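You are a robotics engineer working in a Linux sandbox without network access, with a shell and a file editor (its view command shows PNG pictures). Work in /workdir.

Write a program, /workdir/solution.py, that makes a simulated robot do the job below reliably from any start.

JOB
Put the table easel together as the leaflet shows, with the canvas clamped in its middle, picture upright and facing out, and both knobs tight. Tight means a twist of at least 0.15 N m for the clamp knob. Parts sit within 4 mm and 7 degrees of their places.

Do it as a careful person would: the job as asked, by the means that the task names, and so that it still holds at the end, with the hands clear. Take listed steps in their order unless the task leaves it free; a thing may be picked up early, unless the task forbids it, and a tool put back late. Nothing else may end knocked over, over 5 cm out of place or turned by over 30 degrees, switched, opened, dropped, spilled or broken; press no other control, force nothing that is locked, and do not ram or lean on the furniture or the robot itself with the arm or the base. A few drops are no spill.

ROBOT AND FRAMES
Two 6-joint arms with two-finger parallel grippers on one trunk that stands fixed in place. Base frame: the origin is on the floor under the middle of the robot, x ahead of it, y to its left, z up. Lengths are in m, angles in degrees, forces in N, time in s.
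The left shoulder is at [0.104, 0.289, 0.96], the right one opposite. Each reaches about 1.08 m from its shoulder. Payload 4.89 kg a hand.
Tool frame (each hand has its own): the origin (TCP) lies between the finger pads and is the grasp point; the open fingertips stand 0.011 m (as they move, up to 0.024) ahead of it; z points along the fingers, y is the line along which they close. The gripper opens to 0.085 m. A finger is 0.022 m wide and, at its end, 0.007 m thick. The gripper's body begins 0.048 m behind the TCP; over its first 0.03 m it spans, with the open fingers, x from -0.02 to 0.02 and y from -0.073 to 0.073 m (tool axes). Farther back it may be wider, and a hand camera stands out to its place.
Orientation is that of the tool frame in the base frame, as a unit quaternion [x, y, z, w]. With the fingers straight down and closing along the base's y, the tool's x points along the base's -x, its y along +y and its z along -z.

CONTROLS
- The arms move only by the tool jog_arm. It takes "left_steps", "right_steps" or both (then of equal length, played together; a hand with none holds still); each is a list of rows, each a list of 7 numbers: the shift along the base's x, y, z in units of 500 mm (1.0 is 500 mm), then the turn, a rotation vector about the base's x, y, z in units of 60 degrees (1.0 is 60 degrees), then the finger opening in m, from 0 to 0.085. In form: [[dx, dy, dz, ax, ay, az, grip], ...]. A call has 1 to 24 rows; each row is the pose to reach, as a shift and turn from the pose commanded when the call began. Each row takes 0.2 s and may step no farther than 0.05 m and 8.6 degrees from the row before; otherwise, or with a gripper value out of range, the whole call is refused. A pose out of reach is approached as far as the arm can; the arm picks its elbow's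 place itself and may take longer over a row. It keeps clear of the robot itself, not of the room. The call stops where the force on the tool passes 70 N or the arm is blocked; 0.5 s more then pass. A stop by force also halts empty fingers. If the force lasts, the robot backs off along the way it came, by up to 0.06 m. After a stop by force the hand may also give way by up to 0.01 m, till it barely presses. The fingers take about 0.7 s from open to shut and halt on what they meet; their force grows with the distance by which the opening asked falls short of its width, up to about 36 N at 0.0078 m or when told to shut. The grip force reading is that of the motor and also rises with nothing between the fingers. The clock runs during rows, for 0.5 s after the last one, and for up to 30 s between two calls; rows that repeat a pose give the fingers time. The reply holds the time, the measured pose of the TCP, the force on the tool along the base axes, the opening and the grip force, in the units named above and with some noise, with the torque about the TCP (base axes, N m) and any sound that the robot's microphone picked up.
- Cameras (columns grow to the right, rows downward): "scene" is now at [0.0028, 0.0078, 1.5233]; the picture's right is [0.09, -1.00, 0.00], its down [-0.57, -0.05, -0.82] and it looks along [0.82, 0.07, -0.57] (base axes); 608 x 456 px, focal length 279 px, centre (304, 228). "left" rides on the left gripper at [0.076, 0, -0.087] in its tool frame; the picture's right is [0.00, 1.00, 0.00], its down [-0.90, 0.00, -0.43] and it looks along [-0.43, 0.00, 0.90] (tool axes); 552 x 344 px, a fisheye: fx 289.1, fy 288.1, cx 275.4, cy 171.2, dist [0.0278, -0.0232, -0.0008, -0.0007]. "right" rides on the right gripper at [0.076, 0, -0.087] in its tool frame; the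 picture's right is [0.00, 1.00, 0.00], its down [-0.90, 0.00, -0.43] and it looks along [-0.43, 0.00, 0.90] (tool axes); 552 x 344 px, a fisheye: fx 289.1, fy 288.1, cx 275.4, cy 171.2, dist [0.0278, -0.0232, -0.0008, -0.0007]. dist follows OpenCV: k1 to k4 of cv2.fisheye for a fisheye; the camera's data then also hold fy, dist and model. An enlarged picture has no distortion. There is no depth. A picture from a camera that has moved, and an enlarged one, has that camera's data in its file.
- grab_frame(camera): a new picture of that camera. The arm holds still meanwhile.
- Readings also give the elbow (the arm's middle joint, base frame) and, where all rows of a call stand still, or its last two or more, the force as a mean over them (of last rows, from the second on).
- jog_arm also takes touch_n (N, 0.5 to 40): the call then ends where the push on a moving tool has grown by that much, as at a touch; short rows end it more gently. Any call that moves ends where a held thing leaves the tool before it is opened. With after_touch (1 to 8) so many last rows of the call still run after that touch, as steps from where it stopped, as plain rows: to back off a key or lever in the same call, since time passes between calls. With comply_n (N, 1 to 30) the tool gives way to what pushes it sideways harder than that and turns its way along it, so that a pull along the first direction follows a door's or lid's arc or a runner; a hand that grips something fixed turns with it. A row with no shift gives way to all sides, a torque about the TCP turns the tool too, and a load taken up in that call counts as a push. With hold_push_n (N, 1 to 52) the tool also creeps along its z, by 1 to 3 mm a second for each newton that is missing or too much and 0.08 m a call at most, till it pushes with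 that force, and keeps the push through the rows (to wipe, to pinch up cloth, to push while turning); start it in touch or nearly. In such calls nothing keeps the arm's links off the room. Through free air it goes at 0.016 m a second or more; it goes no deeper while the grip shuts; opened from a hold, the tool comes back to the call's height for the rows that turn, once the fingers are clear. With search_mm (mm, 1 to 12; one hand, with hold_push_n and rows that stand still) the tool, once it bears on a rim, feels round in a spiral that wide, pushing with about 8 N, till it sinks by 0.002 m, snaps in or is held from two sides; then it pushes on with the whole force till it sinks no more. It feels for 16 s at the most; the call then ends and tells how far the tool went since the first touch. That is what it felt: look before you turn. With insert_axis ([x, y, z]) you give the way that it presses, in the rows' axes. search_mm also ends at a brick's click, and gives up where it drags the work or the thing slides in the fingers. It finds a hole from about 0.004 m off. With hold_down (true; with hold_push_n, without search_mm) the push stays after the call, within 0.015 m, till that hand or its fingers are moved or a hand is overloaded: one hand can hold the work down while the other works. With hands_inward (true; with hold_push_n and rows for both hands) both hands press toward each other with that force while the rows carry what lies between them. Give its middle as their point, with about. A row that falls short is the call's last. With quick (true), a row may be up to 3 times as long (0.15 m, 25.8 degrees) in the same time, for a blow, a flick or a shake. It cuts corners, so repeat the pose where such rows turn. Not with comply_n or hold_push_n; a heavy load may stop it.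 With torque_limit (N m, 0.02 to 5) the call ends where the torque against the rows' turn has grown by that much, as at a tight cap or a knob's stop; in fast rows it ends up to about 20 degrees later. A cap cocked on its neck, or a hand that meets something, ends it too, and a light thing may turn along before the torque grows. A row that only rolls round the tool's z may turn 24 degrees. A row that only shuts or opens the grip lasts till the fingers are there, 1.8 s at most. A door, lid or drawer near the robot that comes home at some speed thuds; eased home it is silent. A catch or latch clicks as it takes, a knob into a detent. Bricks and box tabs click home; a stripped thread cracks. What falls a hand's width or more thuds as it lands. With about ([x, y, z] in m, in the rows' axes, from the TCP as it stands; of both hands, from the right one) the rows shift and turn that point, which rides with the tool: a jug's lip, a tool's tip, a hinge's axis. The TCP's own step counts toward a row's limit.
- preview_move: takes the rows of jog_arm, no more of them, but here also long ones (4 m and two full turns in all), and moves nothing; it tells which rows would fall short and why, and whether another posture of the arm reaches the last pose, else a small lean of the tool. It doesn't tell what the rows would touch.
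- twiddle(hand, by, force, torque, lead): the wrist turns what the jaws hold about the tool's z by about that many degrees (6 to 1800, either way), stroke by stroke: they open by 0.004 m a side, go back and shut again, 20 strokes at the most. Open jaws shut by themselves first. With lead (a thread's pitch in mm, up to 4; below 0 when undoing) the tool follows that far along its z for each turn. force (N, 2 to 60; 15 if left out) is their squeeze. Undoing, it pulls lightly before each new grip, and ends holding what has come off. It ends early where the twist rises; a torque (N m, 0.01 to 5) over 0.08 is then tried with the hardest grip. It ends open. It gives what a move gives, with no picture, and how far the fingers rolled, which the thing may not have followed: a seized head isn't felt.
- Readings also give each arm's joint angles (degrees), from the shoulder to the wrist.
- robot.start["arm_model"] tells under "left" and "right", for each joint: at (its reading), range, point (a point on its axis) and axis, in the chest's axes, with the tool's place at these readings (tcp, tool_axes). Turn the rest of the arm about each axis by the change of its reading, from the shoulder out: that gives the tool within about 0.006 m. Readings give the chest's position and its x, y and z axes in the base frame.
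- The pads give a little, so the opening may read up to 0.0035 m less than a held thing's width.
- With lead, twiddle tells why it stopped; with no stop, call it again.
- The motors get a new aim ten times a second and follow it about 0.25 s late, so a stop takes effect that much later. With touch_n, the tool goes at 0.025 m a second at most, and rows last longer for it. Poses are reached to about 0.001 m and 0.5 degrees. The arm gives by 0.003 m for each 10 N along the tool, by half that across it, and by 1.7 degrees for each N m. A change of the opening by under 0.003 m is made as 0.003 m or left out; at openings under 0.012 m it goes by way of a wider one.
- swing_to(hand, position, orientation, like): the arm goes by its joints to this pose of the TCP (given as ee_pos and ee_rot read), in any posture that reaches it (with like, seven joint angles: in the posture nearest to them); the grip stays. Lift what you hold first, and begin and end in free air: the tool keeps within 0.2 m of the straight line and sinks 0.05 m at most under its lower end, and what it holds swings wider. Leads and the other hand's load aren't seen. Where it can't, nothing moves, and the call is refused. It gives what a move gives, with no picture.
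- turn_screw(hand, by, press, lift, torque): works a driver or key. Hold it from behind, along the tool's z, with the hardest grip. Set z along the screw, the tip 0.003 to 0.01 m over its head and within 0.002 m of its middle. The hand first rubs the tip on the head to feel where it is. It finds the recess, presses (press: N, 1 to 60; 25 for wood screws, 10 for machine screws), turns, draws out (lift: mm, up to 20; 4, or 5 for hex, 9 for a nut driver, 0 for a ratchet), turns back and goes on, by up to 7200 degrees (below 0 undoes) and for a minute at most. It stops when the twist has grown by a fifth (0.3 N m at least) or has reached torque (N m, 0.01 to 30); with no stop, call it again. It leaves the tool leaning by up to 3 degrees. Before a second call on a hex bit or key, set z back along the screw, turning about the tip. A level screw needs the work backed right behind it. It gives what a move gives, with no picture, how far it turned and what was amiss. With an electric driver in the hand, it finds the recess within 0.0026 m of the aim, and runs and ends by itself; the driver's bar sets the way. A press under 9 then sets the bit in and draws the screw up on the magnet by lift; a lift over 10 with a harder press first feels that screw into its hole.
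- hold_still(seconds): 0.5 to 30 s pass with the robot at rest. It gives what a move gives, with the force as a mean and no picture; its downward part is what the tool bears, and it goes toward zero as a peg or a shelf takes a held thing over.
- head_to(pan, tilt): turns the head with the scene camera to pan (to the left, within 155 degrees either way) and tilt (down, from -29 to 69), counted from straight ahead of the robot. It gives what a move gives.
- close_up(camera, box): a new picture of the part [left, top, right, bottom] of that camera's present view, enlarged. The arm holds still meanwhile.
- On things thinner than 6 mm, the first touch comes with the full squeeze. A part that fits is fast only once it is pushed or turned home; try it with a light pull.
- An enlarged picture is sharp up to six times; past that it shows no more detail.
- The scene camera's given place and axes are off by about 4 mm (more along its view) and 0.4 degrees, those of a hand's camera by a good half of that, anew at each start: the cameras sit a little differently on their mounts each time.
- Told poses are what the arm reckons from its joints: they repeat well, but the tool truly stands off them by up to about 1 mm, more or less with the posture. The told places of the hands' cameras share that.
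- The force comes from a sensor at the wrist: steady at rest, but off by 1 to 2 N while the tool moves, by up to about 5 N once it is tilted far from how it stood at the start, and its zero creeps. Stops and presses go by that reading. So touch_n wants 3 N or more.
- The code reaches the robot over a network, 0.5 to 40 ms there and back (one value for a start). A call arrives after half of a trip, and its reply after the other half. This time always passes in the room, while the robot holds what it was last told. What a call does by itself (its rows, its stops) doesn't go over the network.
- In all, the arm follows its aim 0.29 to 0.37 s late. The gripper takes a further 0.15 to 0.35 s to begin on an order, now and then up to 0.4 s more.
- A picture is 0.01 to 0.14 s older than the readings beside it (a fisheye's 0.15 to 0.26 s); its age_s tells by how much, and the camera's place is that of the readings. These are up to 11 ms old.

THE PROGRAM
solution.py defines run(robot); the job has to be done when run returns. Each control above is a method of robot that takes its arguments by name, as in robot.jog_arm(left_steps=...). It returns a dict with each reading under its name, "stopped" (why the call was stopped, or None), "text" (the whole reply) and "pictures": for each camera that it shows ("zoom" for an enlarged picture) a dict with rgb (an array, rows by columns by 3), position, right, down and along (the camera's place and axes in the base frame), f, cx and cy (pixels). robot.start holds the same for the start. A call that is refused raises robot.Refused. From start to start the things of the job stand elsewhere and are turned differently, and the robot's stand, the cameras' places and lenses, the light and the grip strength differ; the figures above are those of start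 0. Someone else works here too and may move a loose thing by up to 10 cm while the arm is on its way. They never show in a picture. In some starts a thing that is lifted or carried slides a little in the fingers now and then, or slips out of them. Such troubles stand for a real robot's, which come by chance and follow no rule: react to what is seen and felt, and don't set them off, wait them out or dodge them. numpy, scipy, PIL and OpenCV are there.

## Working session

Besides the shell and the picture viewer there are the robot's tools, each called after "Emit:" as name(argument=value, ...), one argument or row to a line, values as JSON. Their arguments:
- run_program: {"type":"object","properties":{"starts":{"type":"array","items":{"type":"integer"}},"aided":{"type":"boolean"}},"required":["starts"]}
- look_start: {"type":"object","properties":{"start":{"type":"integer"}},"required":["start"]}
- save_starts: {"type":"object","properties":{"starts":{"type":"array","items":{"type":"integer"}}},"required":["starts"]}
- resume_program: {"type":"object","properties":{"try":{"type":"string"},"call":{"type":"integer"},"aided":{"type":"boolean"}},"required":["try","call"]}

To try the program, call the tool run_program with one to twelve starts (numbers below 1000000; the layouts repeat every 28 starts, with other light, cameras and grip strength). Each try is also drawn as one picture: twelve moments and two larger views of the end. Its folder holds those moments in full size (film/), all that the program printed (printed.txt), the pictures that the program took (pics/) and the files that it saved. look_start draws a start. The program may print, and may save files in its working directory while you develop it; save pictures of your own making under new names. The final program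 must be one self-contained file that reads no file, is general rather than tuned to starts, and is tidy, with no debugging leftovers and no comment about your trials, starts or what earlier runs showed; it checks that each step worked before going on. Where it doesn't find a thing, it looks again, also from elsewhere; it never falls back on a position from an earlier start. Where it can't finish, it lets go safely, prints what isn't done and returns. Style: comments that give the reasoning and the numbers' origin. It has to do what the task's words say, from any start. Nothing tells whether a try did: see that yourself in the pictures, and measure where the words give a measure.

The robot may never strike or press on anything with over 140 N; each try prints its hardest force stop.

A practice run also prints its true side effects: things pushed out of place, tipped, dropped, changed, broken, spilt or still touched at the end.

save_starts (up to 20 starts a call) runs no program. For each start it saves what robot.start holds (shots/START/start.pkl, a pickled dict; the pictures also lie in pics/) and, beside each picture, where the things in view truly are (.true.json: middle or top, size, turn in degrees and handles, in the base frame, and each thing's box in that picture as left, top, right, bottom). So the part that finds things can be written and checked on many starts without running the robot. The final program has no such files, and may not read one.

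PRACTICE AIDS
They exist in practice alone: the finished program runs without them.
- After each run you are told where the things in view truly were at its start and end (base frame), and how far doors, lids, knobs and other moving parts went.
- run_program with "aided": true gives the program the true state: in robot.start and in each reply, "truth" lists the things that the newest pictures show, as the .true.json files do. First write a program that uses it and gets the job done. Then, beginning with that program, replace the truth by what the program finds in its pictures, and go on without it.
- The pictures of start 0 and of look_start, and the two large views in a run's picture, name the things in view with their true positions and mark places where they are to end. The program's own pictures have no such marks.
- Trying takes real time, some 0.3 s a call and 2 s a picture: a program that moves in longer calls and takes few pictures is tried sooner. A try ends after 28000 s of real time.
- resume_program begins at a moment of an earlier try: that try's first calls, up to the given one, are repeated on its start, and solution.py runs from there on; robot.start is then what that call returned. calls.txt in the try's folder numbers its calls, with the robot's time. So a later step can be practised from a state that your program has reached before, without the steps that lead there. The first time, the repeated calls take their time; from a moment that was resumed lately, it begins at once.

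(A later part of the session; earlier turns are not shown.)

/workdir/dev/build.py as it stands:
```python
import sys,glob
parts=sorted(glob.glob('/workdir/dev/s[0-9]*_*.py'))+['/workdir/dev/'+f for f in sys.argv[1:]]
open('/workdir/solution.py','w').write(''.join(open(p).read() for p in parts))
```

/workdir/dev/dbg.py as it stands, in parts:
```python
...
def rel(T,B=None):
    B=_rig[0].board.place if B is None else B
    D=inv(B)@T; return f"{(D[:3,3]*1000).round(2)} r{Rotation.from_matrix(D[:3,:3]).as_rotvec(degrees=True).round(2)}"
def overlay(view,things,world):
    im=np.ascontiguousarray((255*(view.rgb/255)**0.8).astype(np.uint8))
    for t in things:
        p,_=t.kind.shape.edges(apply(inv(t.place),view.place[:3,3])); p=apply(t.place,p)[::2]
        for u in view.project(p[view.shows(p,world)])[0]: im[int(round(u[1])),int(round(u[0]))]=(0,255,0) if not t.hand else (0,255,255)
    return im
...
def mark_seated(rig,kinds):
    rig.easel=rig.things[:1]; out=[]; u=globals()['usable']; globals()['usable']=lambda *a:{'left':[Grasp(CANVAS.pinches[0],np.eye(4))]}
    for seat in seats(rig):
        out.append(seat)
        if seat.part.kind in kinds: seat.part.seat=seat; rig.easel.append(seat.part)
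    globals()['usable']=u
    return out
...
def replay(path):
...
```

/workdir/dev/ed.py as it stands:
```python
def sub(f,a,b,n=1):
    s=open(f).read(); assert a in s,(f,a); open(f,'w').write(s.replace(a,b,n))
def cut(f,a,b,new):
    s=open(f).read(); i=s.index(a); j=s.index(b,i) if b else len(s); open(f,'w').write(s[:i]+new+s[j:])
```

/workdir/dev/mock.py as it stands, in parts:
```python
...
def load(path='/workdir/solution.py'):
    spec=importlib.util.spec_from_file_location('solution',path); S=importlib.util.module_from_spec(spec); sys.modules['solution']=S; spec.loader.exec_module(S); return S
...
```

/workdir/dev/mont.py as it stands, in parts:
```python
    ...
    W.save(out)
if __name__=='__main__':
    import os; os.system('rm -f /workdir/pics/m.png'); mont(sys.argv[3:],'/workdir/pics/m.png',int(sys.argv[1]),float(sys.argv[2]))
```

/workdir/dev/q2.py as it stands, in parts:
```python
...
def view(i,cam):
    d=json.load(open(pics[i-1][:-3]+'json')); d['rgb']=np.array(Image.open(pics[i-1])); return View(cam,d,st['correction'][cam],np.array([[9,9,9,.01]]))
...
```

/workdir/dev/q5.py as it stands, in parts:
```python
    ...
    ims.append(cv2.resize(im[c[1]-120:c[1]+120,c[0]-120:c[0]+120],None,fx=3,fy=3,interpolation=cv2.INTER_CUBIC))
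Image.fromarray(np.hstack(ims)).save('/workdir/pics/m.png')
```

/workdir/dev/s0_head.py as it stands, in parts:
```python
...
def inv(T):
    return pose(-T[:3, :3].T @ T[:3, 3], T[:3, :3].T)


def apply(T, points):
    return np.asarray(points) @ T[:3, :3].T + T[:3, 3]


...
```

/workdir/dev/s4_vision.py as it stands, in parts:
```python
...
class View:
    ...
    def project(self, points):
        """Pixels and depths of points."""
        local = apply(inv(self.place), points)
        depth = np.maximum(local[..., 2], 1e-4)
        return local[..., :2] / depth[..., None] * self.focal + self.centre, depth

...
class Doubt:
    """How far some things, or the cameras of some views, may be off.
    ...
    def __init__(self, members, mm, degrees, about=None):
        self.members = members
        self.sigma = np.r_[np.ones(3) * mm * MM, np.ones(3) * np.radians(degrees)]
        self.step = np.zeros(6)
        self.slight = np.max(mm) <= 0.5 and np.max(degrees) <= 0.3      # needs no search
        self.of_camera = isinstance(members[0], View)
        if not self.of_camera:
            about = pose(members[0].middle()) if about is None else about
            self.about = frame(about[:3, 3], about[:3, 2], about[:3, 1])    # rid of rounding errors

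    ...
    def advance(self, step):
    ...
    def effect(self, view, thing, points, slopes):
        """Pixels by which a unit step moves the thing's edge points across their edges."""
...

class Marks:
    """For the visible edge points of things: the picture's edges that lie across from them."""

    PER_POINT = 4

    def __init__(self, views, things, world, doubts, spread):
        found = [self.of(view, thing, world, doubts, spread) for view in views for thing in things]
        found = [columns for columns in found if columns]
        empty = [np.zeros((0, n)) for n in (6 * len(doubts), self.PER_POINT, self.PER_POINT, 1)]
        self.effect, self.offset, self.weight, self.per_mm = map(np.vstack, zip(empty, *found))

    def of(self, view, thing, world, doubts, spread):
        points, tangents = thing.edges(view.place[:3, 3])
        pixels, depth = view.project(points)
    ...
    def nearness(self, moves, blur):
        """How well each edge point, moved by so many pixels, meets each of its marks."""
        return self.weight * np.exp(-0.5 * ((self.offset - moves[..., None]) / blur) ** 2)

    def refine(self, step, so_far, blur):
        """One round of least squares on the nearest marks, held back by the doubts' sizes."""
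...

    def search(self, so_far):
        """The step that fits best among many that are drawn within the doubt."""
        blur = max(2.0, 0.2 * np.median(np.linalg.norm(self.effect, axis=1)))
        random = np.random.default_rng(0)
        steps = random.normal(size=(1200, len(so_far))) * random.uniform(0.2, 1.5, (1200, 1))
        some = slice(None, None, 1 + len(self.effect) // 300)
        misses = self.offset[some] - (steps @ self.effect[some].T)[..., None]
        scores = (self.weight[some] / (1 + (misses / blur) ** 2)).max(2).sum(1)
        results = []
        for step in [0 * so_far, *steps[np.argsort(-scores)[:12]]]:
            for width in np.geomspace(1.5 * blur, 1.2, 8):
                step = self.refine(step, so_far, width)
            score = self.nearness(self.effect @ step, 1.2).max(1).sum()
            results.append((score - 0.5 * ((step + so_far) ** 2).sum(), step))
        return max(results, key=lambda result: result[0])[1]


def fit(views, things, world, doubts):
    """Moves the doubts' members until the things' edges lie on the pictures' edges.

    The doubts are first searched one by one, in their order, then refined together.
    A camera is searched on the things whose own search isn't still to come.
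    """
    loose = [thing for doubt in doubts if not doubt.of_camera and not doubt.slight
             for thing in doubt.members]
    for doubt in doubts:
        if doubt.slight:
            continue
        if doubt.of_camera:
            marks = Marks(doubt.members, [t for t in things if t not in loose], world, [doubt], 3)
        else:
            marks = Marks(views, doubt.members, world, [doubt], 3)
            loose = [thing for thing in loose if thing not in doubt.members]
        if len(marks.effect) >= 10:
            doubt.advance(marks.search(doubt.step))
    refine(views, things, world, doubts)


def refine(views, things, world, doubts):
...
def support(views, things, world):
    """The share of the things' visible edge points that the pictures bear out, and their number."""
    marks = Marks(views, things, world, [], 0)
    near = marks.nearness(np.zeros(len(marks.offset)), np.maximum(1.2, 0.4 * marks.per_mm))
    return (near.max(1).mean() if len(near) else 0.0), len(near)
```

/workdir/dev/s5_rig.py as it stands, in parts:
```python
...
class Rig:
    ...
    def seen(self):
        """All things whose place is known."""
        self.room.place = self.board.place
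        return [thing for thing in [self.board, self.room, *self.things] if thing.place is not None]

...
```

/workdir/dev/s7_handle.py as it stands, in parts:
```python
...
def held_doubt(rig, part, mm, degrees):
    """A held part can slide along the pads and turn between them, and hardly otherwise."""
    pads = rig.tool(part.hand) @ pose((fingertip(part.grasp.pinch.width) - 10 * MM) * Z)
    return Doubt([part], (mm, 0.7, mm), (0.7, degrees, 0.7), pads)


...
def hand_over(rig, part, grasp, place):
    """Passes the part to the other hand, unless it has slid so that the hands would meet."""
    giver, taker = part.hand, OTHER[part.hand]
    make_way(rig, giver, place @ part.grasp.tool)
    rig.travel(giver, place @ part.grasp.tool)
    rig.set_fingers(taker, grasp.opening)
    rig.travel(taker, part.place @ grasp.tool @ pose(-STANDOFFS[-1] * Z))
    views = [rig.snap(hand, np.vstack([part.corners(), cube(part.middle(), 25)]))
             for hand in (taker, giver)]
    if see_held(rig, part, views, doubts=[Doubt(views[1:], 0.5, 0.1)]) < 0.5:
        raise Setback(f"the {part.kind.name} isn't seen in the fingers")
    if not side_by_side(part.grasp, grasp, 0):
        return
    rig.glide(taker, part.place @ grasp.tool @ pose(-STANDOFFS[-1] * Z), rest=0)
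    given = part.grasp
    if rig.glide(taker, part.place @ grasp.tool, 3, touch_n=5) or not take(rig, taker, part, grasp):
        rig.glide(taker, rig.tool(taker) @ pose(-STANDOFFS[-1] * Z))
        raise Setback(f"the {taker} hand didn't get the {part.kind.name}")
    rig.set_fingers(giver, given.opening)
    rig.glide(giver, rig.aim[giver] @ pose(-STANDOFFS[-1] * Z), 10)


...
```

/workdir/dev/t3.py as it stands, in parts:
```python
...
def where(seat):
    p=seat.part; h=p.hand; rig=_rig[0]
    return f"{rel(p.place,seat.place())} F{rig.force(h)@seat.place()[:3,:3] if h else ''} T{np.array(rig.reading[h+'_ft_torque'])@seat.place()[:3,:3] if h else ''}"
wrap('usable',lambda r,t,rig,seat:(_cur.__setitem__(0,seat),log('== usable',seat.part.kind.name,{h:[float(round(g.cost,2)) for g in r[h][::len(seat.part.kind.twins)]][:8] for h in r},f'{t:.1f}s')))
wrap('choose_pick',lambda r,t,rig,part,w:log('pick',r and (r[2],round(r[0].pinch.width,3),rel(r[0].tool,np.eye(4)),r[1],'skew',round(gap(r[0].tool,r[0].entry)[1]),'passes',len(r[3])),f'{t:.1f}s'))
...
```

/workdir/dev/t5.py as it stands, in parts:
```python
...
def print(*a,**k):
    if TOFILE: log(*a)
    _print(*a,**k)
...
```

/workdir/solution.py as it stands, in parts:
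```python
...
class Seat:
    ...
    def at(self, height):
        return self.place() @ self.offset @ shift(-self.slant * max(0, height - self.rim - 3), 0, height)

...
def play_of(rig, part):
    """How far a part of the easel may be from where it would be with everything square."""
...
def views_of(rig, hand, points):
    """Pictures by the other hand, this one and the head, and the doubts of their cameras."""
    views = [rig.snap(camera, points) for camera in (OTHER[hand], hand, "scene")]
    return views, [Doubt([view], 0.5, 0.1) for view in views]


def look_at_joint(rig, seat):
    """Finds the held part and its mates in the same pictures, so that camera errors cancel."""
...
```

View /workdir/runs/021_start58/film.png

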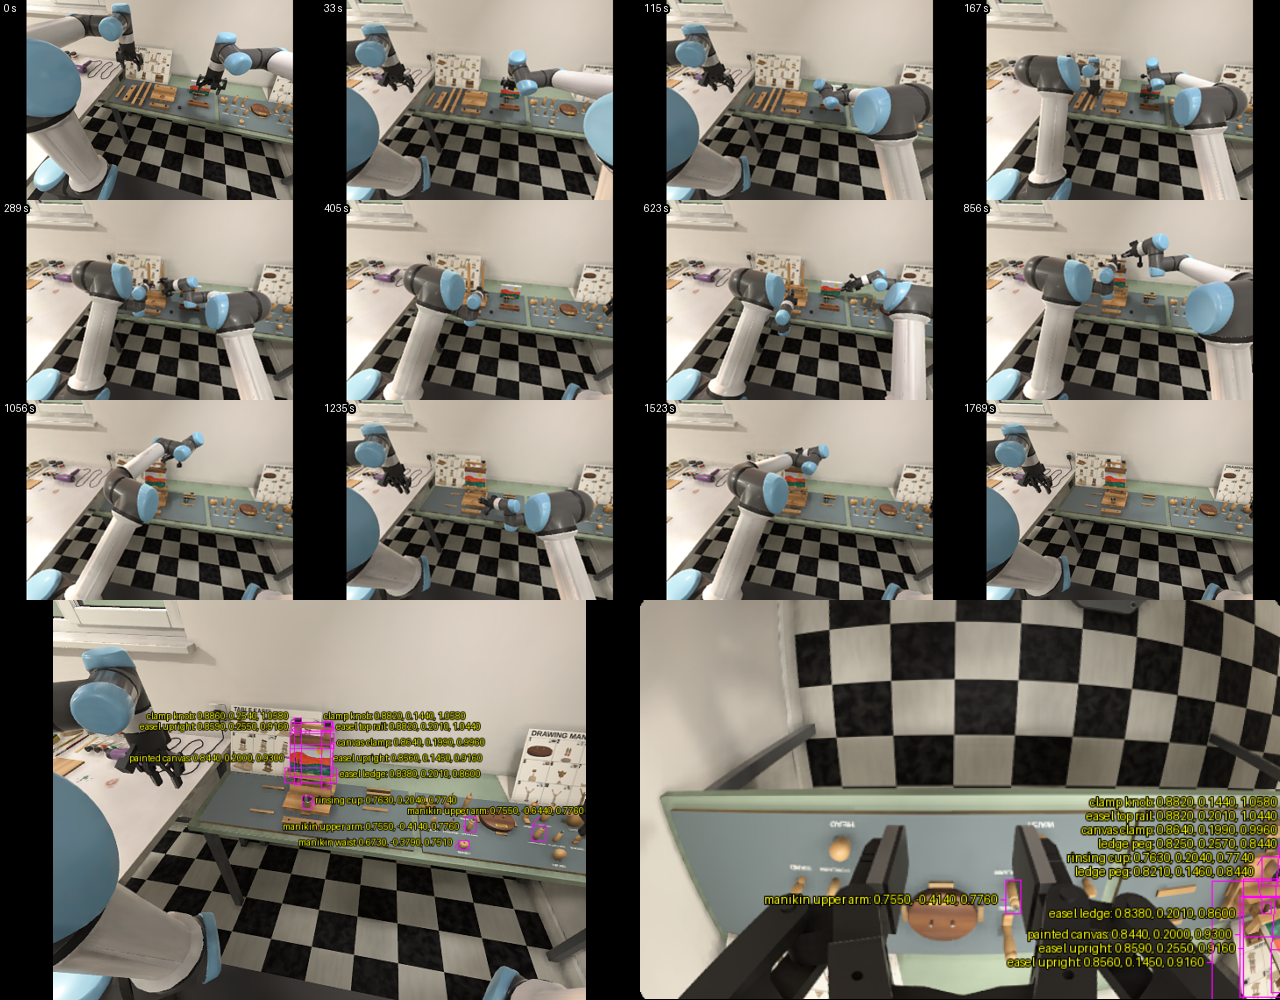

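```bash
cd /workdir/dev; cat > q9.py <<'E'
from mock import *
from PIL import Image
import glob,os
S=load(); S.SAVE=False; S.log=lambda *a:None
ORDER=[S.UPRIGHT,S.PEG,S.LEDGE,S.CANVAS,S.CLAMP,S.RAIL,S.KNOB,S.CUP]
def case(path):
    rig,views,idx=S.replay(path)
    if len(views)!=3 or not idx or len(idx)<2 or not rig.things[idx[0]].hand: return None
    part=rig.things[idx[0]]; rig.searching=False
    seat=[s for s in S.mark_seated(rig,ORDER[:ORDER.index(part.kind)]) if s.part is part][0]
    S.views_of=lambda *a:(views,[S.Doubt([v],.5,.1) for v in views])
    t=time.process_time()
    try: S.look_at_joint(rig,seat)
    except S.Setback: pass
    t=time.process_time()-t
    return rig,views,seat,t
if __name__=='__main__':
  show='-s' in sys.argv
  for pat in [a for a in sys.argv[1:] if a[0]!='-']:
    for path in sorted(glob.glob('/workdir/runs/'+pat)):
        r=case(path)
        if not r: continue
        rig,views,seat,t=r; part=seat.part
        print(path.split('/',3)[3][4:-4],S.rel(part.place,seat.place()),'|',' '.join('/'.join('%.2f(%d)'%S.support([v],ts,rig.seen()) for ts in ([part],seat.mates)) for v in views),f'{t:.1f}s',flush=True)
        if show:
            ims=[]
            for v in views[:2]:
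                im=S.overlay(v,[part,*seat.mates],rig.seen()); P=S.apply(seat.at(seat.rim+4),seat.spots[0]); c=v.project(P)[0].astype(int); r=int(v.focal*.026/v.project(P)[1])
                im=np.pad(im,((400,400),(400,400),(0,0)))[c[1]+400-r:c[1]+400+r,c[0]+400-r:c[0]+400+r]
                ims.append(S.cv2.resize(im,(700,700),interpolation=S.cv2.INTER_CUBIC))
            Image.fromarray(np.hstack(ims)).save('/workdir/pics/m.png')
E
python3 build.py dbg.py; python3 q9.py '021_*/r*_knob.pkl' '021_*/r*_peg.pkl' | sed 's/  */ /g' | tee /tmp/base_fit.txt
```

```text
start56/r097_knob [ 1.58 -0.7 21.21] r[-0.29 0.55 -0.45] | 0.96(128)/0.83(87) 0.95(177)/0.65(95) 0.00(0)/0.71(13) 0.5s
start58/r109_knob [ 3.23 -0.12 21.42] r[-0.13 0.21 -0.15] | 0.65(124)/0.81(93) 0.96(181)/0.76(95) 0.00(0)/0.87(17) 0.6s
start58/r112_knob [-2.44 0.07 19.05] r[ 0.05 -0.09 -0.01] | 0.89(131)/0.83(100) 0.96(181)/0.81(97) 0.00(0)/0.86(12) 0.6s
start58/r128_knob [-1.88 -2.69 20.86] r[ 0.84 -0.43 0.42] | 0.96(99)/0.80(79) 0.94(204)/0.47(75) 0.00(0)/0.95(19) 0.6s
start58/r131_knob [ 2.43 1.34 19.48] r[-0.23 -0.25 -0.39] | 0.66(96)/0.79(91) 0.93(207)/0.59(77) 0.00(0)/0.84(21) 0.5s
start58/r134_knob [-2.34 0.04 19.82] r[-0.34 -0.77 -0.87] | 0.94(103)/0.73(79) 0.95(205)/0.89(73) 0.00(0)/0.87(21) 0.5s
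start58/r140_knob [-0.08 -1.63 20.01] r[ 0.14 0.7 -0.05] | 0.70(113)/0.61(74) 0.93(208)/0.92(76) 0.00(0)/0.83(21) 0.6s
start58/r143_knob [ 4.97 0.37 19.67] r[0.15 1.08 0.41] | 0.68(109)/0.78(78) 0.93(213)/0.70(76) 0.00(0)/0.92(19) 0.5s
start58/r146_knob [-1.27 -0.75 20.12] r[-0.02 -0.32 0.57] | 0.74(107)/0.77(75) 0.94(214)/0.66(74) 0.00(0)/0.95(19) 0.5s
start60/r105_knob [ 0.98 -0.12 19.67] r[ 0.25 -0.21 -0.42] | 0.94(125)/0.87(97) 0.95(208)/0.86(76) 0.00(0)/0.99(1) 0.6s
start60/r115_knob [-1.54 -1.75 21.31] r[-0.71 -0.82 -0.1 ] | 0.94(151)/0.80(81) 0.98(159)/0.83(79) 0.86(30)/0.76(39) 0.6s
start68/r116_knob [-3.96 -0.03 20.55] r[-0.21 -1.22 0.41] | 0.69(104)/0.86(90) 0.94(210)/0.87(81) 0.00(0)/0.00(0) 0.5s
start68/r119_knob [-1.03 -0.47 19.06] r[-0.25 -0.24 -0.15] | 0.98(111)/0.85(89) 0.94(208)/0.85(80) 0.00(0)/0.00(0) 0.4s
start68/r136_knob [-2.87 0.82 21.56] r[ 0.24 -0.08 0.41] | 0.94(104)/0.78(75) 0.93(200)/0.84(76) 0.00(0)/0.61(15) 0.4s
start56/r037_peg [-1.18 -0.67 31.45] r[-0.62 -1.78 -0.25] | 0.72(59)/0.86(420) 0.96(41)/0.96(68) 0.00(0)/0.75(275) 0.7s
start56/r044_peg [-0.72 -1.07 31.87] r[-0.45 -1.22 0.22] | 0.84(75)/0.91(455) 0.89(35)/0.91(74) 0.57(10)/0.82(438) 0.9s
start58/r045_peg [ 0.21 0.05 31.19] r[-0.34 0.45 0. ] | 0.86(72)/0.85(433) 0.57(58)/0.95(77) 0.00(0)/0.64(265) 1.1s
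start58/r048_peg [ 0.17 0.25 30.15] r[ 0.38 -0.36 0.32] | 0.83(67)/0.83(426) 0.56(50)/0.30(76) 0.00(0)/0.68(245) 1.1s
start58/r051_peg [-0.31 -1.11 30.69] r[-0.02 -1.41 0.43] | 0.81(66)/0.84(447) 0.92(37)/0.96(80) 0.00(0)/0.65(260) 2.3s
start58/r058_peg [-0.41 0.07 31.47] r[ 0.86 -0.34 0.02] | 0.85(65)/0.87(488) 0.54(45)/0.29(77) 0.51(10)/0.84(461) 1.1s
start59/r042_peg [-0.01 0.38 31.51] r[0.37 0.44 0.11] | 0.89(66)/0.79(468) 0.58(46)/0.94(72) 0.00(0)/0.74(232) 1.1s
start59/r045_peg [-0.12 0.16 29.93] r[-0.54 -1.78 0.36] | 0.83(70)/0.79(457) 0.94(36)/0.93(69) 0.00(0)/0.75(231) 1.0s
start59/r048_peg [ 0.36 -0.39 30.52] r[-0.52 -0.1 -0.76] | 0.84(67)/0.80(464) 0.95(37)/0.96(86) 0.00(0)/0.73(229) 1.1s
start60/r040_peg [-0.61 -1.03 32.53] r[ 0.31 -1.39 -0.28] | 0.81(66)/0.90(442) 0.93(35)/0.94(74) 0.00(0)/0.67(206) 1.0s
start60/r043_peg [-0.09 0.33 29.68] r[ 0.13 -0.36 -0.15] | 0.82(67)/0.90(450) 0.91(36)/0.92(71) 0.00(0)/0.65(218) 1.2s
start60/r050_peg [-0.68 -0.38 31.12] r[ 0.44 0.48 -0.16] | 0.87(72)/0.92(490) 0.83(39)/0.88(70) 0.38(5)/0.70(406) 1.1s
start65/r037_peg [ 0.52 -0.34 32.1 ] r[-0.42 -1.17 0.06] | 0.74(69)/0.77(440) 0.94(36)/0.92(71) 0.00(0)/0.85(188) 1.2s
start65/r044_peg [-0.21 0.08 31.42] r[0.65 0.66 0.02] | 0.91(64)/0.80(449) 0.79(44)/0.91(66) 0.00(0)/0.78(395) 1.0s
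start68/r037_peg [-0.7 -1.34 29.88] r[ 0.5 -1.65 -0.02] | 0.86(74)/0.93(450) 0.87(38)/0.97(79) 0.00(0)/0.83(187) 1.2s
start68/r044_peg [ 0.26 -0.5 31.16] r[ 0.03 -0.83 0.02] | 0.91(64)/0.93(454) 0.90(43)/0.95(82) 0.00(0)/0.81(394) 1.1s
start68/r047_peg [-0.84 -0.34 30.05] r[ 0.42 -0.96 0.2 ] | 0.88(69)/0.93(479) 0.91(40)/0.96(82) 0.00(0)/0.79(393) 1.0s
start68/r050_peg [ 0.47 -0.72 30.52] r[0.33 0.62 0.03] | 0.90(59)/0.94(431) 0.92(40)/0.94(78) 0.00(0)/0.80(394) 1.1s
```

```bash
cd /workdir/dev; cat > /tmp/e.py <<'E'
from ed import *
f='s4_vision.py'
sub(f,'''        self.effect, self.offset, self.weight, self.per_mm = map(np.vstack, zip(empty, *found))
''','''        self.effect, self.offset, self.weight, self.per_mm = map(np.vstack, zip(empty, *found))
        # Which points belong together, being of one thing in one view.
        self.group = np.repeat(np.arange(len(found)), [len(columns[0]) for columns in found])
''')
cut(f,'    def search(self, so_far):','def fit(','''    def search(self, so_far, start, anew):
        """The step that fits best, among many that are drawn round start.

        Only the points picked by anew are matched afresh; the steps are drawn as widely
        as the doubts and the other points' matches allow.
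        """
        kept = self.effect * (self.nearness(self.effect @ start, 1.5).max(1) * ~anew)[:, None] / 1.5 ** 2
        spread = np.linalg.cholesky(np.linalg.inv(kept.T @ self.effect + np.eye(len(start))))
        blur = max(2.0, 0.2 * np.median(np.linalg.norm(self.effect[anew] @ spread, axis=1)))
        random = np.random.default_rng(0)
        steps = random.normal(size=(1200, len(start))) * random.uniform(0.2, 1.7, (1200, 1))
        steps = start + steps @ spread.T
        some = np.flatnonzero(anew)[::1 + anew.sum() // 300]
        misses = self.offset[some] - (steps @ self.effect[some].T)[..., None]
        scores = (self.weight[some] / (1 + (misses / blur) ** 2)).max(2).sum(1)
        results = [start]
        for step in [start, *steps[np.argsort(-scores)[:12 if anew.all() else 5]]]:
            for width in np.geomspace(1.5 * blur, 1.2, 8):
                step = self.refine(step, so_far, np.where(anew, width, min(width, 1.5))[:, None])
            results.append(step)
        return max(results, key=lambda step: self.nearness(self.effect @ step, 1.2).max(1).sum()
                   - 0.5 * ((step + so_far) ** 2).sum())


''')
sub(f,'''            doubt.advance(marks.search(doubt.step))
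    refine(views, things, world, doubts)
''','''            doubt.advance(marks.search(doubt.step, np.zeros(6), marks.group >= 0))
    refine(views, things, world, doubts)
    if len(views) > 1:
        reconsider(views, things, world, doubts)
        refine(views, things, world, doubts)


def reconsider(views, things, world, doubts):
    """Undoes false matches: each thing in each view is matched afresh while the rest stay."""
    marks = Marks(views, things, world, doubts, 2)
    so_far = np.concatenate([doubt.step for doubt in doubts])
    step = 0 * so_far
    for group in np.unique(marks.group):
        step = marks.search(so_far, step, marks.group == group)
    for doubt, part in zip(doubts, step.reshape(-1, 6)):
        doubt.advance(part)
''')
E
PYTHONPATH=. python3 /tmp/e.py; python3 build.py dbg.py; python3 q9.py '021_*/r*_knob.pkl' '021_*/r*_peg.pkl' | sed 's/  */ /g' | tee /tmp/new_fit.txt
```

```text
start56/r097_knob [ 1.55 -0.83 19.73] r[-0.21 0.61 -0.58] | 0.95(137)/0.86(89) 0.95(178)/0.76(77) 0.00(0)/0.70(13) 1.1s
start58/r109_knob [ 2.44 -0.09 21.41] r[-0.11 0.11 -0.18] | 0.73(124)/0.81(93) 0.96(181)/0.77(95) 0.00(0)/0.87(17) 1.3s
start58/r112_knob [-2.45 0.07 19.06] r[ 0.04 -0.09 -0.01] | 0.89(130)/0.83(100) 0.96(182)/0.81(97) 0.00(0)/0.80(12) 1.3s
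start58/r128_knob [-1.92 -1. 20.85] r[ 0.56 -0.52 -0.11] | 0.96(101)/0.79(79) 0.94(202)/0.83(74) 0.00(0)/0.92(20) 1.2s
start58/r131_knob [ 2.49 1.35 19.48] r[-0.24 -0.27 -0.39] | 0.66(96)/0.79(91) 0.93(207)/0.58(77) 0.00(0)/0.84(21) 1.3s
start58/r134_knob [-2.31 0.04 19.87] r[-0.39 -0.8 -0.81] | 0.94(102)/0.74(79) 0.95(205)/0.89(73) 0.00(0)/0.87(21) 1.3s
start58/r140_knob [-1.81 -1.62 20.21] r[0.21 0.5 0.25] | 0.96(108)/0.52(54) 0.93(208)/0.91(73) 0.00(0)/0.91(20) 1.2s
start58/r143_knob [ 4.98 0.38 19.67] r[0.16 1.1 0.39] | 0.68(108)/0.78(78) 0.93(213)/0.69(76) 0.00(0)/0.92(19) 1.4s
start58/r146_knob [-2.78 -0.74 20.19] r[ 0.02 -0.57 -0.12] | 0.98(108)/0.80(74) 0.94(210)/0.85(52) 0.00(0)/0.90(19) 1.1s
start60/r105_knob [ 0.94 -0.14 19.67] r[ 0.26 -0.24 -0.39] | 0.94(124)/0.87(97) 0.95(208)/0.87(76) 0.00(0)/0.99(1) 1.2s
start60/r115_knob [-1.57 -1.71 21.32] r[-0.73 -0.86 -0.15] | 0.94(151)/0.79(81) 0.98(159)/0.84(79) 0.86(30)/0.75(38) 1.2s
start68/r116_knob [-5.19 -0.01 20.08] r[-0.2 -1.25 0.44] | 0.96(115)/0.85(90) 0.94(210)/0.86(81) 0.00(0)/0.00(0) 1.1s
start68/r119_knob [-1.02 -0.47 19.06] r[-0.26 -0.24 -0.15] | 0.98(111)/0.84(89) 0.94(208)/0.85(80) 0.00(0)/0.00(0) 1.1s
start68/r136_knob [-2.88 0.83 21.55] r[ 0.23 -0.08 0.41] | 0.94(104)/0.78(75) 0.93(201)/0.84(76) 0.00(0)/0.66(15) 1.2s
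start56/r037_peg [-1.56 -0.75 32.65] r[-0.78 -1.9 -0.25] | 0.83(56)/0.86(417) 0.96(40)/0.96(69) 0.00(0)/0.75(278) 2.3s
start56/r044_peg [-0.72 -1.04 31.82] r[-0.39 -1.22 0.23] | 0.83(75)/0.92(456) 0.89(35)/0.91(74) 0.57(10)/0.82(437) 2.8s
start58/r045_peg [ 0.07 -1.18 31.88] r[-0.06 -0.88 0.01] | 0.81(70)/0.85(435) 0.91(37)/0.96(81) 0.00(0)/0.64(264) 2.8s
start58/r048_peg [ 0.45 -0.7 30.77] r[ 0.23 -1.34 0.37] | 0.79(67)/0.84(426) 0.92(36)/0.95(75) 0.00(0)/0.67(247) 2.5s
start58/r051_peg [ 0.35 -0.64 30.28] r[0.83 0.88 0.39] | 0.85(63)/0.84(445) 0.53(49)/0.95(78) 0.00(0)/0.66(260) 2.5s
start58/r058_peg [-0.55 0.81 30.94] r[0.54 0.42 0. ] | 0.84(68)/0.87(488) 0.64(51)/0.93(73) 0.32(10)/0.85(462) 2.8s
start59/r042_peg [-0.63 0.07 31.81] r[-0.46 -1.43 0.13] | 0.84(67)/0.80(468) 0.94(37)/0.95(73) 0.00(0)/0.74(234) 2.4s
start59/r045_peg [-0.12 0.14 29.94] r[-0.55 -1.82 0.35] | 0.83(70)/0.79(458) 0.94(36)/0.93(69) 0.00(0)/0.75(231) 2.4s
start59/r048_peg [ 0.36 -0.4 30.53] r[-0.52 -0.15 -0.76] | 0.83(67)/0.80(464) 0.96(36)/0.96(86) 0.00(0)/0.73(229) 2.7s
start60/r040_peg [-0.61 -1.04 32.54] r[ 0.29 -1.41 -0.27] | 0.80(66)/0.90(443) 0.93(35)/0.94(74) 0.00(0)/0.67(206) 2.3s
start60/r043_peg [-0.11 0.32 29.71] r[ 0.14 -0.32 -0.15] | 0.82(66)/0.90(452) 0.91(36)/0.92(71) 0.00(0)/0.65(218) 2.2s
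start60/r050_peg [-0.33 -0.74 31.46] r[-0.5 -0.81 -0.1 ] | 0.83(72)/0.92(489) 0.94(36)/0.88(71) 0.45(7)/0.70(406) 2.8s
start65/r037_peg [ 0.53 -0.35 32.08] r[-0.42 -1.15 0.05] | 0.74(69)/0.77(439) 0.94(36)/0.92(71) 0.00(0)/0.85(188) 2.5s
start65/r044_peg [ 0.24 -0.15 31.76] r[-0.16 -0.76 0.04] | 0.89(66)/0.80(450) 0.92(38)/0.92(66) 0.00(0)/0.78(395) 2.0s
start68/r037_peg [-0.68 -1.42 29.93] r[ 0.42 -1.74 -0.01] | 0.85(74)/0.93(450) 0.88(38)/0.97(79) 0.00(0)/0.83(187) 2.1s
start68/r044_peg [ 0.25 -0.51 31.16] r[ 0.01 -0.82 0.03] | 0.91(64)/0.93(454) 0.91(43)/0.95(82) 0.00(0)/0.81(394) 2.3s
start68/r047_peg [-0.84 -0.35 30.06] r[ 0.36 -0.96 0.2 ] | 0.88(69)/0.93(479) 0.92(40)/0.96(82) 0.00(0)/0.79(393) 2.3s
start68/r050_peg [ 0.46 -0.67 30.48] r[0.34 0.65 0.03] | 0.90(58)/0.94(430) 0.90(41)/0.94(78) 0.00(0)/0.80(394) 2.4s
```

```bash
cd /workdir/dev; python3 q9.py -s '021_start58/r143_knob.pkl'; cp /workdir/pics/m.png /workdir/pics/m1.png;  python3 q9.py -s '021_start58/r051_peg.pkl'; python3 -c "
from PIL import Image; import numpy as np
Image.fromarray(np.vstack([np.array(Image.open('/workdir/pics/'+f)) for f in ('m1.png','m.png')])).save('/workdir/pics/m.png')"
```

```text
start58/r143_knob [ 4.98  0.38 19.67] r[0.16 1.1  0.39] | 0.68(108)/0.78(78) 0.93(213)/0.69(76) 0.00(0)/0.92(19) 1.3s
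start58/r051_peg [ 0.35 -0.64 30.28] r[0.83 0.88 0.39] | 0.85(63)/0.84(445) 0.53(49)/0.95(78) 0.00(0)/0.66(260) 2.8s
```

View /workdir/pics/m.png

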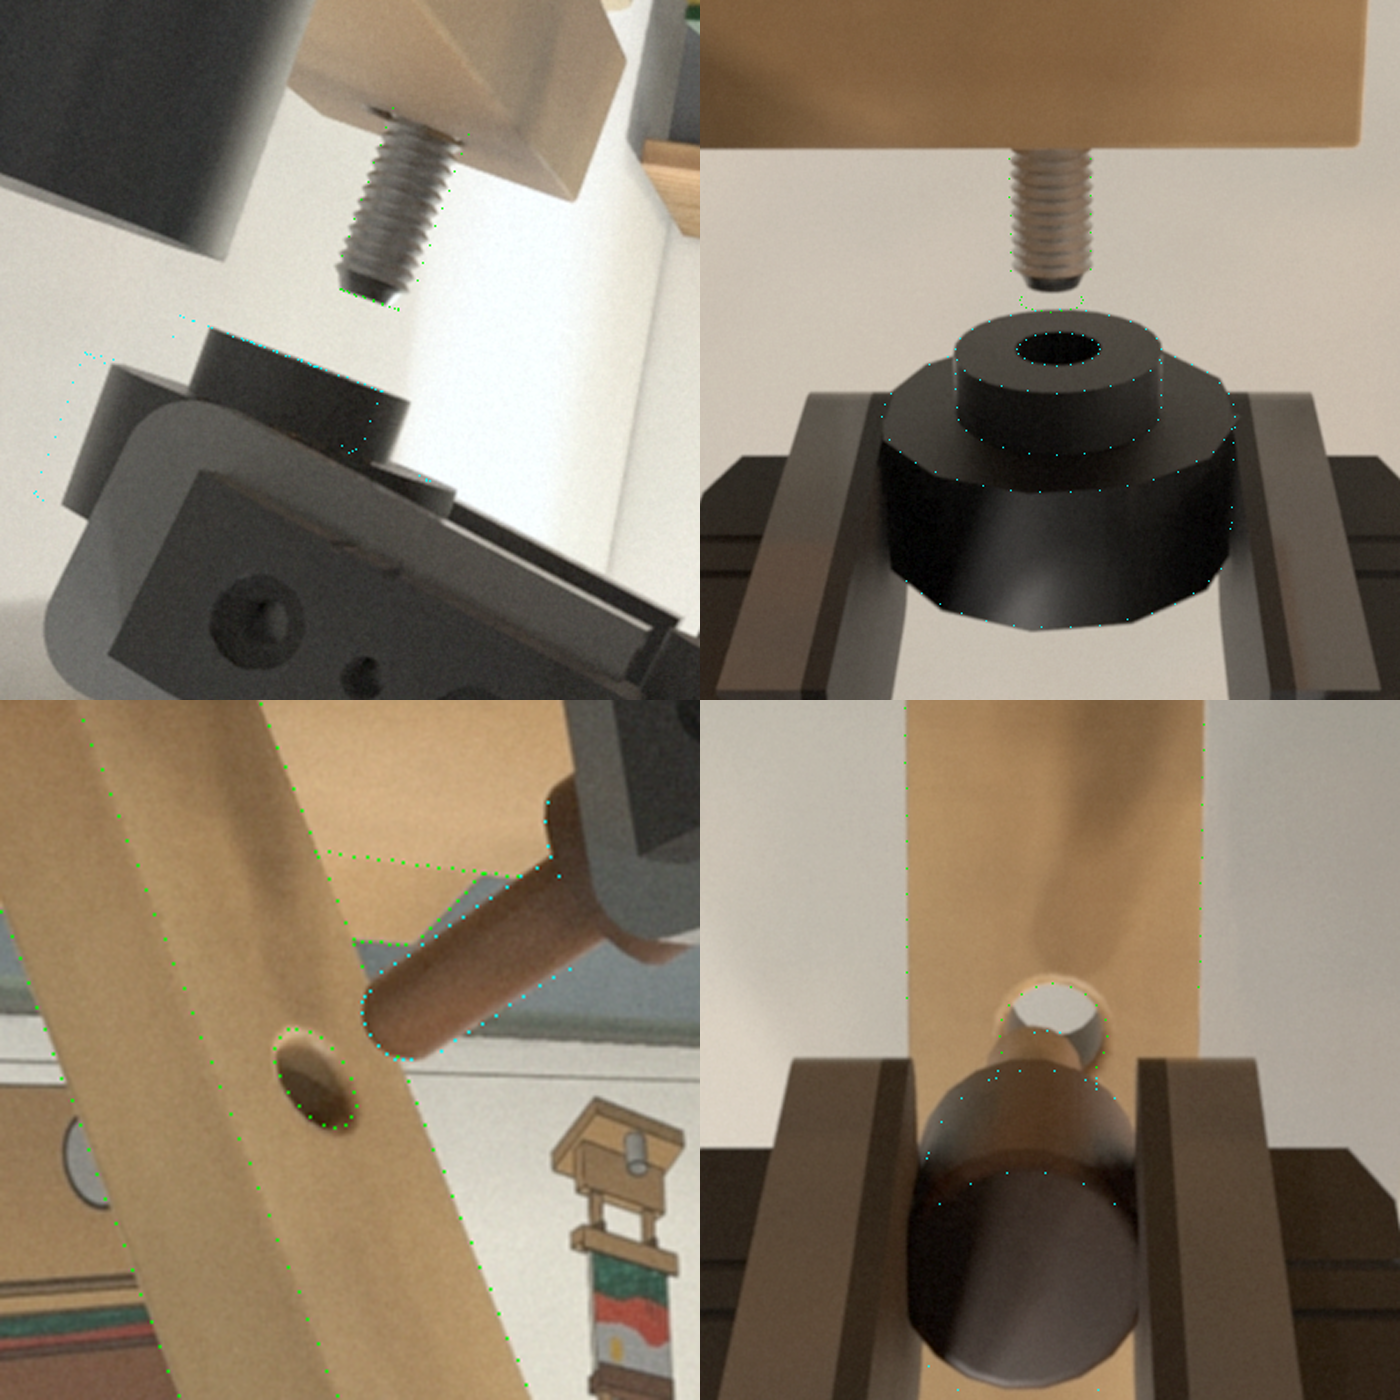

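```bash
cd /workdir/dev; cat > /tmp/e.py <<'E'
from ed import *
f='s4_vision.py'
sub(f,'''        blur = max(2.0, 0.2 * np.median(np.linalg.norm(self.effect[anew] @ spread, axis=1)))
        random = np.random.default_rng(0)
        steps = random.normal(size=(1200, len(start))) * random.uniform(0.2, 1.7, (1200, 1))
        steps = start + steps @ spread.T
''','''        freedom = self.effect[anew] @ spread
        blur = max(2.0, 0.2 * np.median(np.linalg.norm(freedom, axis=1)))
        # A false match is mostly far off in one or two ways and right in the others.
        ways = np.linalg.svd(freedom, full_matrices=False)[2][:6] @ spread.T
        random, size = np.random.default_rng(0), (1200, len(ways))
        steps = start + random.normal(size=size) * 2.2 * random.random(size) ** 2 @ ways
''')
sub(f,'np.max(mm) <= 0.5 and','np.median(mm) <= 0.5 and')
sub('s8_easel.py','return views, [Doubt([view], 0.5, 0.1) for view in views]','return views, [camera_doubt(view) for view in views]')
sub('s7_handle.py','doubts=[Doubt(views[1:], 0.5, 0.1)]','doubts=[camera_doubt(views[1])]')
sub(f,'''class Marks:''','''def camera_doubt(view):
    """What is left after calibration. Along the view it also stands for errors in the parts' sizes."""
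    return Doubt([view], (0.5, 0.5, 1.5), 0.1)


class Marks:''')
sub('q9.py','S.Doubt([v],.5,.1)','S.camera_doubt(v)')
E
PYTHONPATH=. python3 /tmp/e.py; python3 build.py dbg.py; python3 q9.py '021_*/r*_knob.pkl' '021_*/r*_peg.pkl' | sed 's/  */ /g' | tee /tmp/new_fit.txt
```

```text
start56/r097_knob [ 1.6 -0.79 19.75] r[-0.25 0.62 -0.62] | 0.95(136)/0.86(91) 0.95(177)/0.77(77) 0.00(0)/0.70(13) 1.1s
start58/r109_knob [ 2.46 -0.09 21.4 ] r[-0.12 0.09 -0.12] | 0.73(124)/0.81(92) 0.96(182)/0.77(95) 0.00(0)/0.87(17) 1.3s
start58/r112_knob [-2.4 0.12 19.09] r[-0.05 -0.03 -0.14] | 0.88(130)/0.84(101) 0.96(182)/0.82(97) 0.00(0)/0.80(12) 1.1s
start58/r128_knob [-1.76 -1.03 20.85] r[ 0.54 -0.38 0.23] | 0.96(97)/0.84(78) 0.94(201)/0.80(73) 0.00(0)/0.92(21) 1.1s
start58/r131_knob [ 2.49 1.36 19.46] r[-0.22 -0.3 -0.39] | 0.67(97)/0.78(91) 0.93(207)/0.58(77) 0.00(0)/0.84(21) 1.2s
start58/r134_knob [-2.23 0.02 19.89] r[-0.39 -0.84 -0.39] | 0.94(103)/0.79(78) 0.95(202)/0.89(73) 0.00(0)/0.89(22) 1.1s
start58/r140_knob [ 1.83 -1.62 20.16] r[0.11 1.29 0.6 ] | 0.96(111)/0.78(76) 0.93(209)/0.81(75) 0.00(0)/0.95(21) 1.2s
start58/r143_knob [ 4.99 0.39 19.67] r[0.22 1.05 0.47] | 0.68(105)/0.78(78) 0.93(214)/0.68(76) 0.00(0)/0.92(19) 1.3s
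start58/r146_knob [-2.55 -0.78 20.23] r[-0.01 -0.47 0.25] | 0.98(107)/0.81(74) 0.94(214)/0.84(52) 0.00(0)/0.93(18) 1.1s
start60/r105_knob [ 1.02 -0.12 19.68] r[ 0.24 -0.13 -0.43] | 0.93(127)/0.87(97) 0.95(209)/0.86(76) 0.00(0)/0.99(1) 1.0s
start60/r115_knob [-1.51 -1.81 19.71] r[-0.61 -0.74 -0.15] | 0.95(156)/0.86(83) 0.98(162)/0.87(81) 0.85(31)/0.73(37) 1.3s
start68/r116_knob [-5.17 0.02 20.11] r[-0.27 -1.18 0.27] | 0.95(113)/0.86(91) 0.94(210)/0.86(82) 0.00(0)/0.00(0) 1.1s
start68/r119_knob [-0.98 -0.46 19.08] r[-0.33 -0.12 -0.36] | 0.97(112)/0.86(90) 0.94(209)/0.85(80) 0.00(0)/0.00(0) 1.2s
start68/r136_knob [-2.87 0.82 21.56] r[ 0.25 -0.01 0.4 ] | 0.94(100)/0.78(75) 0.93(203)/0.84(76) 0.00(0)/0.68(15) 1.0s
start56/r037_peg [-1.58 -0.82 32.71] r[-0.64 -1.94 -0.21] | 0.83(52)/0.87(420) 0.95(37)/0.96(67) 0.00(0)/0.75(270) 2.3s
start56/r044_peg [-0.71 -1.01 31.83] r[-0.4 -1.16 0.25] | 0.84(74)/0.92(456) 0.86(37)/0.90(73) 0.52(8)/0.82(435) 2.5s
start58/r045_peg [ 0.14 -1.3 32.03] r[-0.39 -1.23 0.03] | 0.80(67)/0.86(433) 0.93(35)/0.95(80) 0.00(0)/0.64(266) 2.7s
start58/r048_peg [ 0.38 -0.48 30.69] r[ 0.03 -1.3 0.36] | 0.79(68)/0.84(427) 0.88(36)/0.95(75) 0.00(0)/0.68(246) 2.4s
start58/r051_peg [ 0.44 -1.1 30.71] r[-0.05 -0.96 0.43] | 0.82(64)/0.83(450) 0.92(36)/0.94(80) 0.00(0)/0.65(259) 2.6s
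start58/r058_peg [-0.6 0.17 31.49] r[ 0.39 -1.01 -0.02] | 0.84(66)/0.87(492) 0.94(37)/0.95(74) 0.46(10)/0.85(461) 6.0s
start59/r042_peg [-0.59 -0.01 31.91] r[-0.64 -1.49 0.15] | 0.84(67)/0.79(467) 0.93(35)/0.95(71) 0.00(0)/0.74(232) 2.3s
start59/r045_peg [-0.13 0.15 29.96] r[-0.61 -1.79 0.33] | 0.84(67)/0.80(453) 0.95(35)/0.93(69) 0.00(0)/0.75(229) 2.4s
start59/r048_peg [-0.45 -0.39 30.48] r[-0.37 -0.18 -0.75] | 0.84(67)/0.79(465) 0.95(36)/0.97(81) 0.00(0)/0.73(225) 5.6s
start60/r040_peg [-0.59 -1.04 32.57] r[ 0.21 -1.34 -0.25] | 0.81(65)/0.90(441) 0.93(36)/0.93(74) 0.00(0)/0.67(208) 2.3s
start60/r043_peg [-0.91 0.35 29.66] r[ 0.26 -0.42 -0.18] | 0.84(66)/0.90(448) 0.92(36)/0.97(69) 0.00(0)/0.66(217) 2.3s
start60/r050_peg [-0.34 -0.67 31.49] r[-0.58 -0.79 -0.08] | 0.84(70)/0.92(489) 0.93(36)/0.87(71) 0.45(7)/0.71(407) 2.6s
start65/r037_peg [ 0.26 -0.16 33.22] r[ 0.02 -1.37 0.06] | 0.82(64)/0.77(442) 0.96(34)/0.90(72) 0.00(0)/0.85(185) 2.1s
start65/r044_peg [-0.48 -0.06 31.82] r[-0.39 -0.99 0.09] | 0.89(63)/0.80(451) 0.97(34)/0.93(68) 0.00(0)/0.78(395) 3.2s
start68/r037_peg [-0.66 -1.43 29.93] r[ 0.45 -1.78 -0.01] | 0.85(71)/0.93(444) 0.88(37)/0.96(79) 0.00(0)/0.84(184) 7.3s
start68/r044_peg [ 0.28 -0.48 31.17] r[ 0.01 -0.81 0.04] | 0.90(61)/0.93(453) 0.90(44)/0.94(80) 0.00(0)/0.81(399) 2.7s
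start68/r047_peg [-0.83 -0.33 30.11] r[ 0.25 -0.99 0.21] | 0.87(68)/0.93(476) 0.92(41)/0.96(80) 0.00(0)/0.79(395) 5.0s
start68/r050_peg [-0.35 -0.82 30.7 ] r[-0.12 0.5 0.06] | 0.91(58)/0.94(430) 0.92(41)/0.95(77) 0.00(0)/0.81(392) 3.9s
```

```bash
cd /workdir/dev; cat > /tmp/q.py <<'E'
from q9 import *
rig,views,seat,t=case('/workdir/runs/021_start58/r143_knob.pkl'); part=seat.part; world=rig.seen()
ds=[S.held_doubt(rig,part,2,2),S.play_of(rig,seat.mates[0]),*[S.camera_doubt(v) for v in views]]
m=S.Marks(views,[part,*seat.mates],world,ds,2)
np.set_printoptions(precision=1,suppress=True,linewidth=200)
g=m.group==0
print(m.per_mm[g].mean())
for e,o,w in list(zip(m.effect[g],m.offset[g],m.weight[g]))[::2]: print(e[:6],o,w)
E
PYTHONPATH=. python3 /tmp/q.py
```

```text
Traceback (most recent call last):
  File "/tmp/q.py", line 1, in <module>
    from q9 import *
  File "/workdir/dev/q9.py", line 4, in <module>
    S=load(); S.SAVE=False; S.log=lambda *a:None
  File "/workdir/dev/mock.py", line 4, in load
    spec=importlib.util.spec_from_file_location('solution',path); S=importlib.util.module_from_spec(spec); sys.modules['solution']=S; spec.loader.exec_module(S); return S
                                                                                                                                      ~~~~~~~~~~~~~~~~~~~~~~~^^^
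  File "/workdir/solution.py", line 6, in <module>
    import cv2
ModuleNotFoundError: No module named 'cv2'
```

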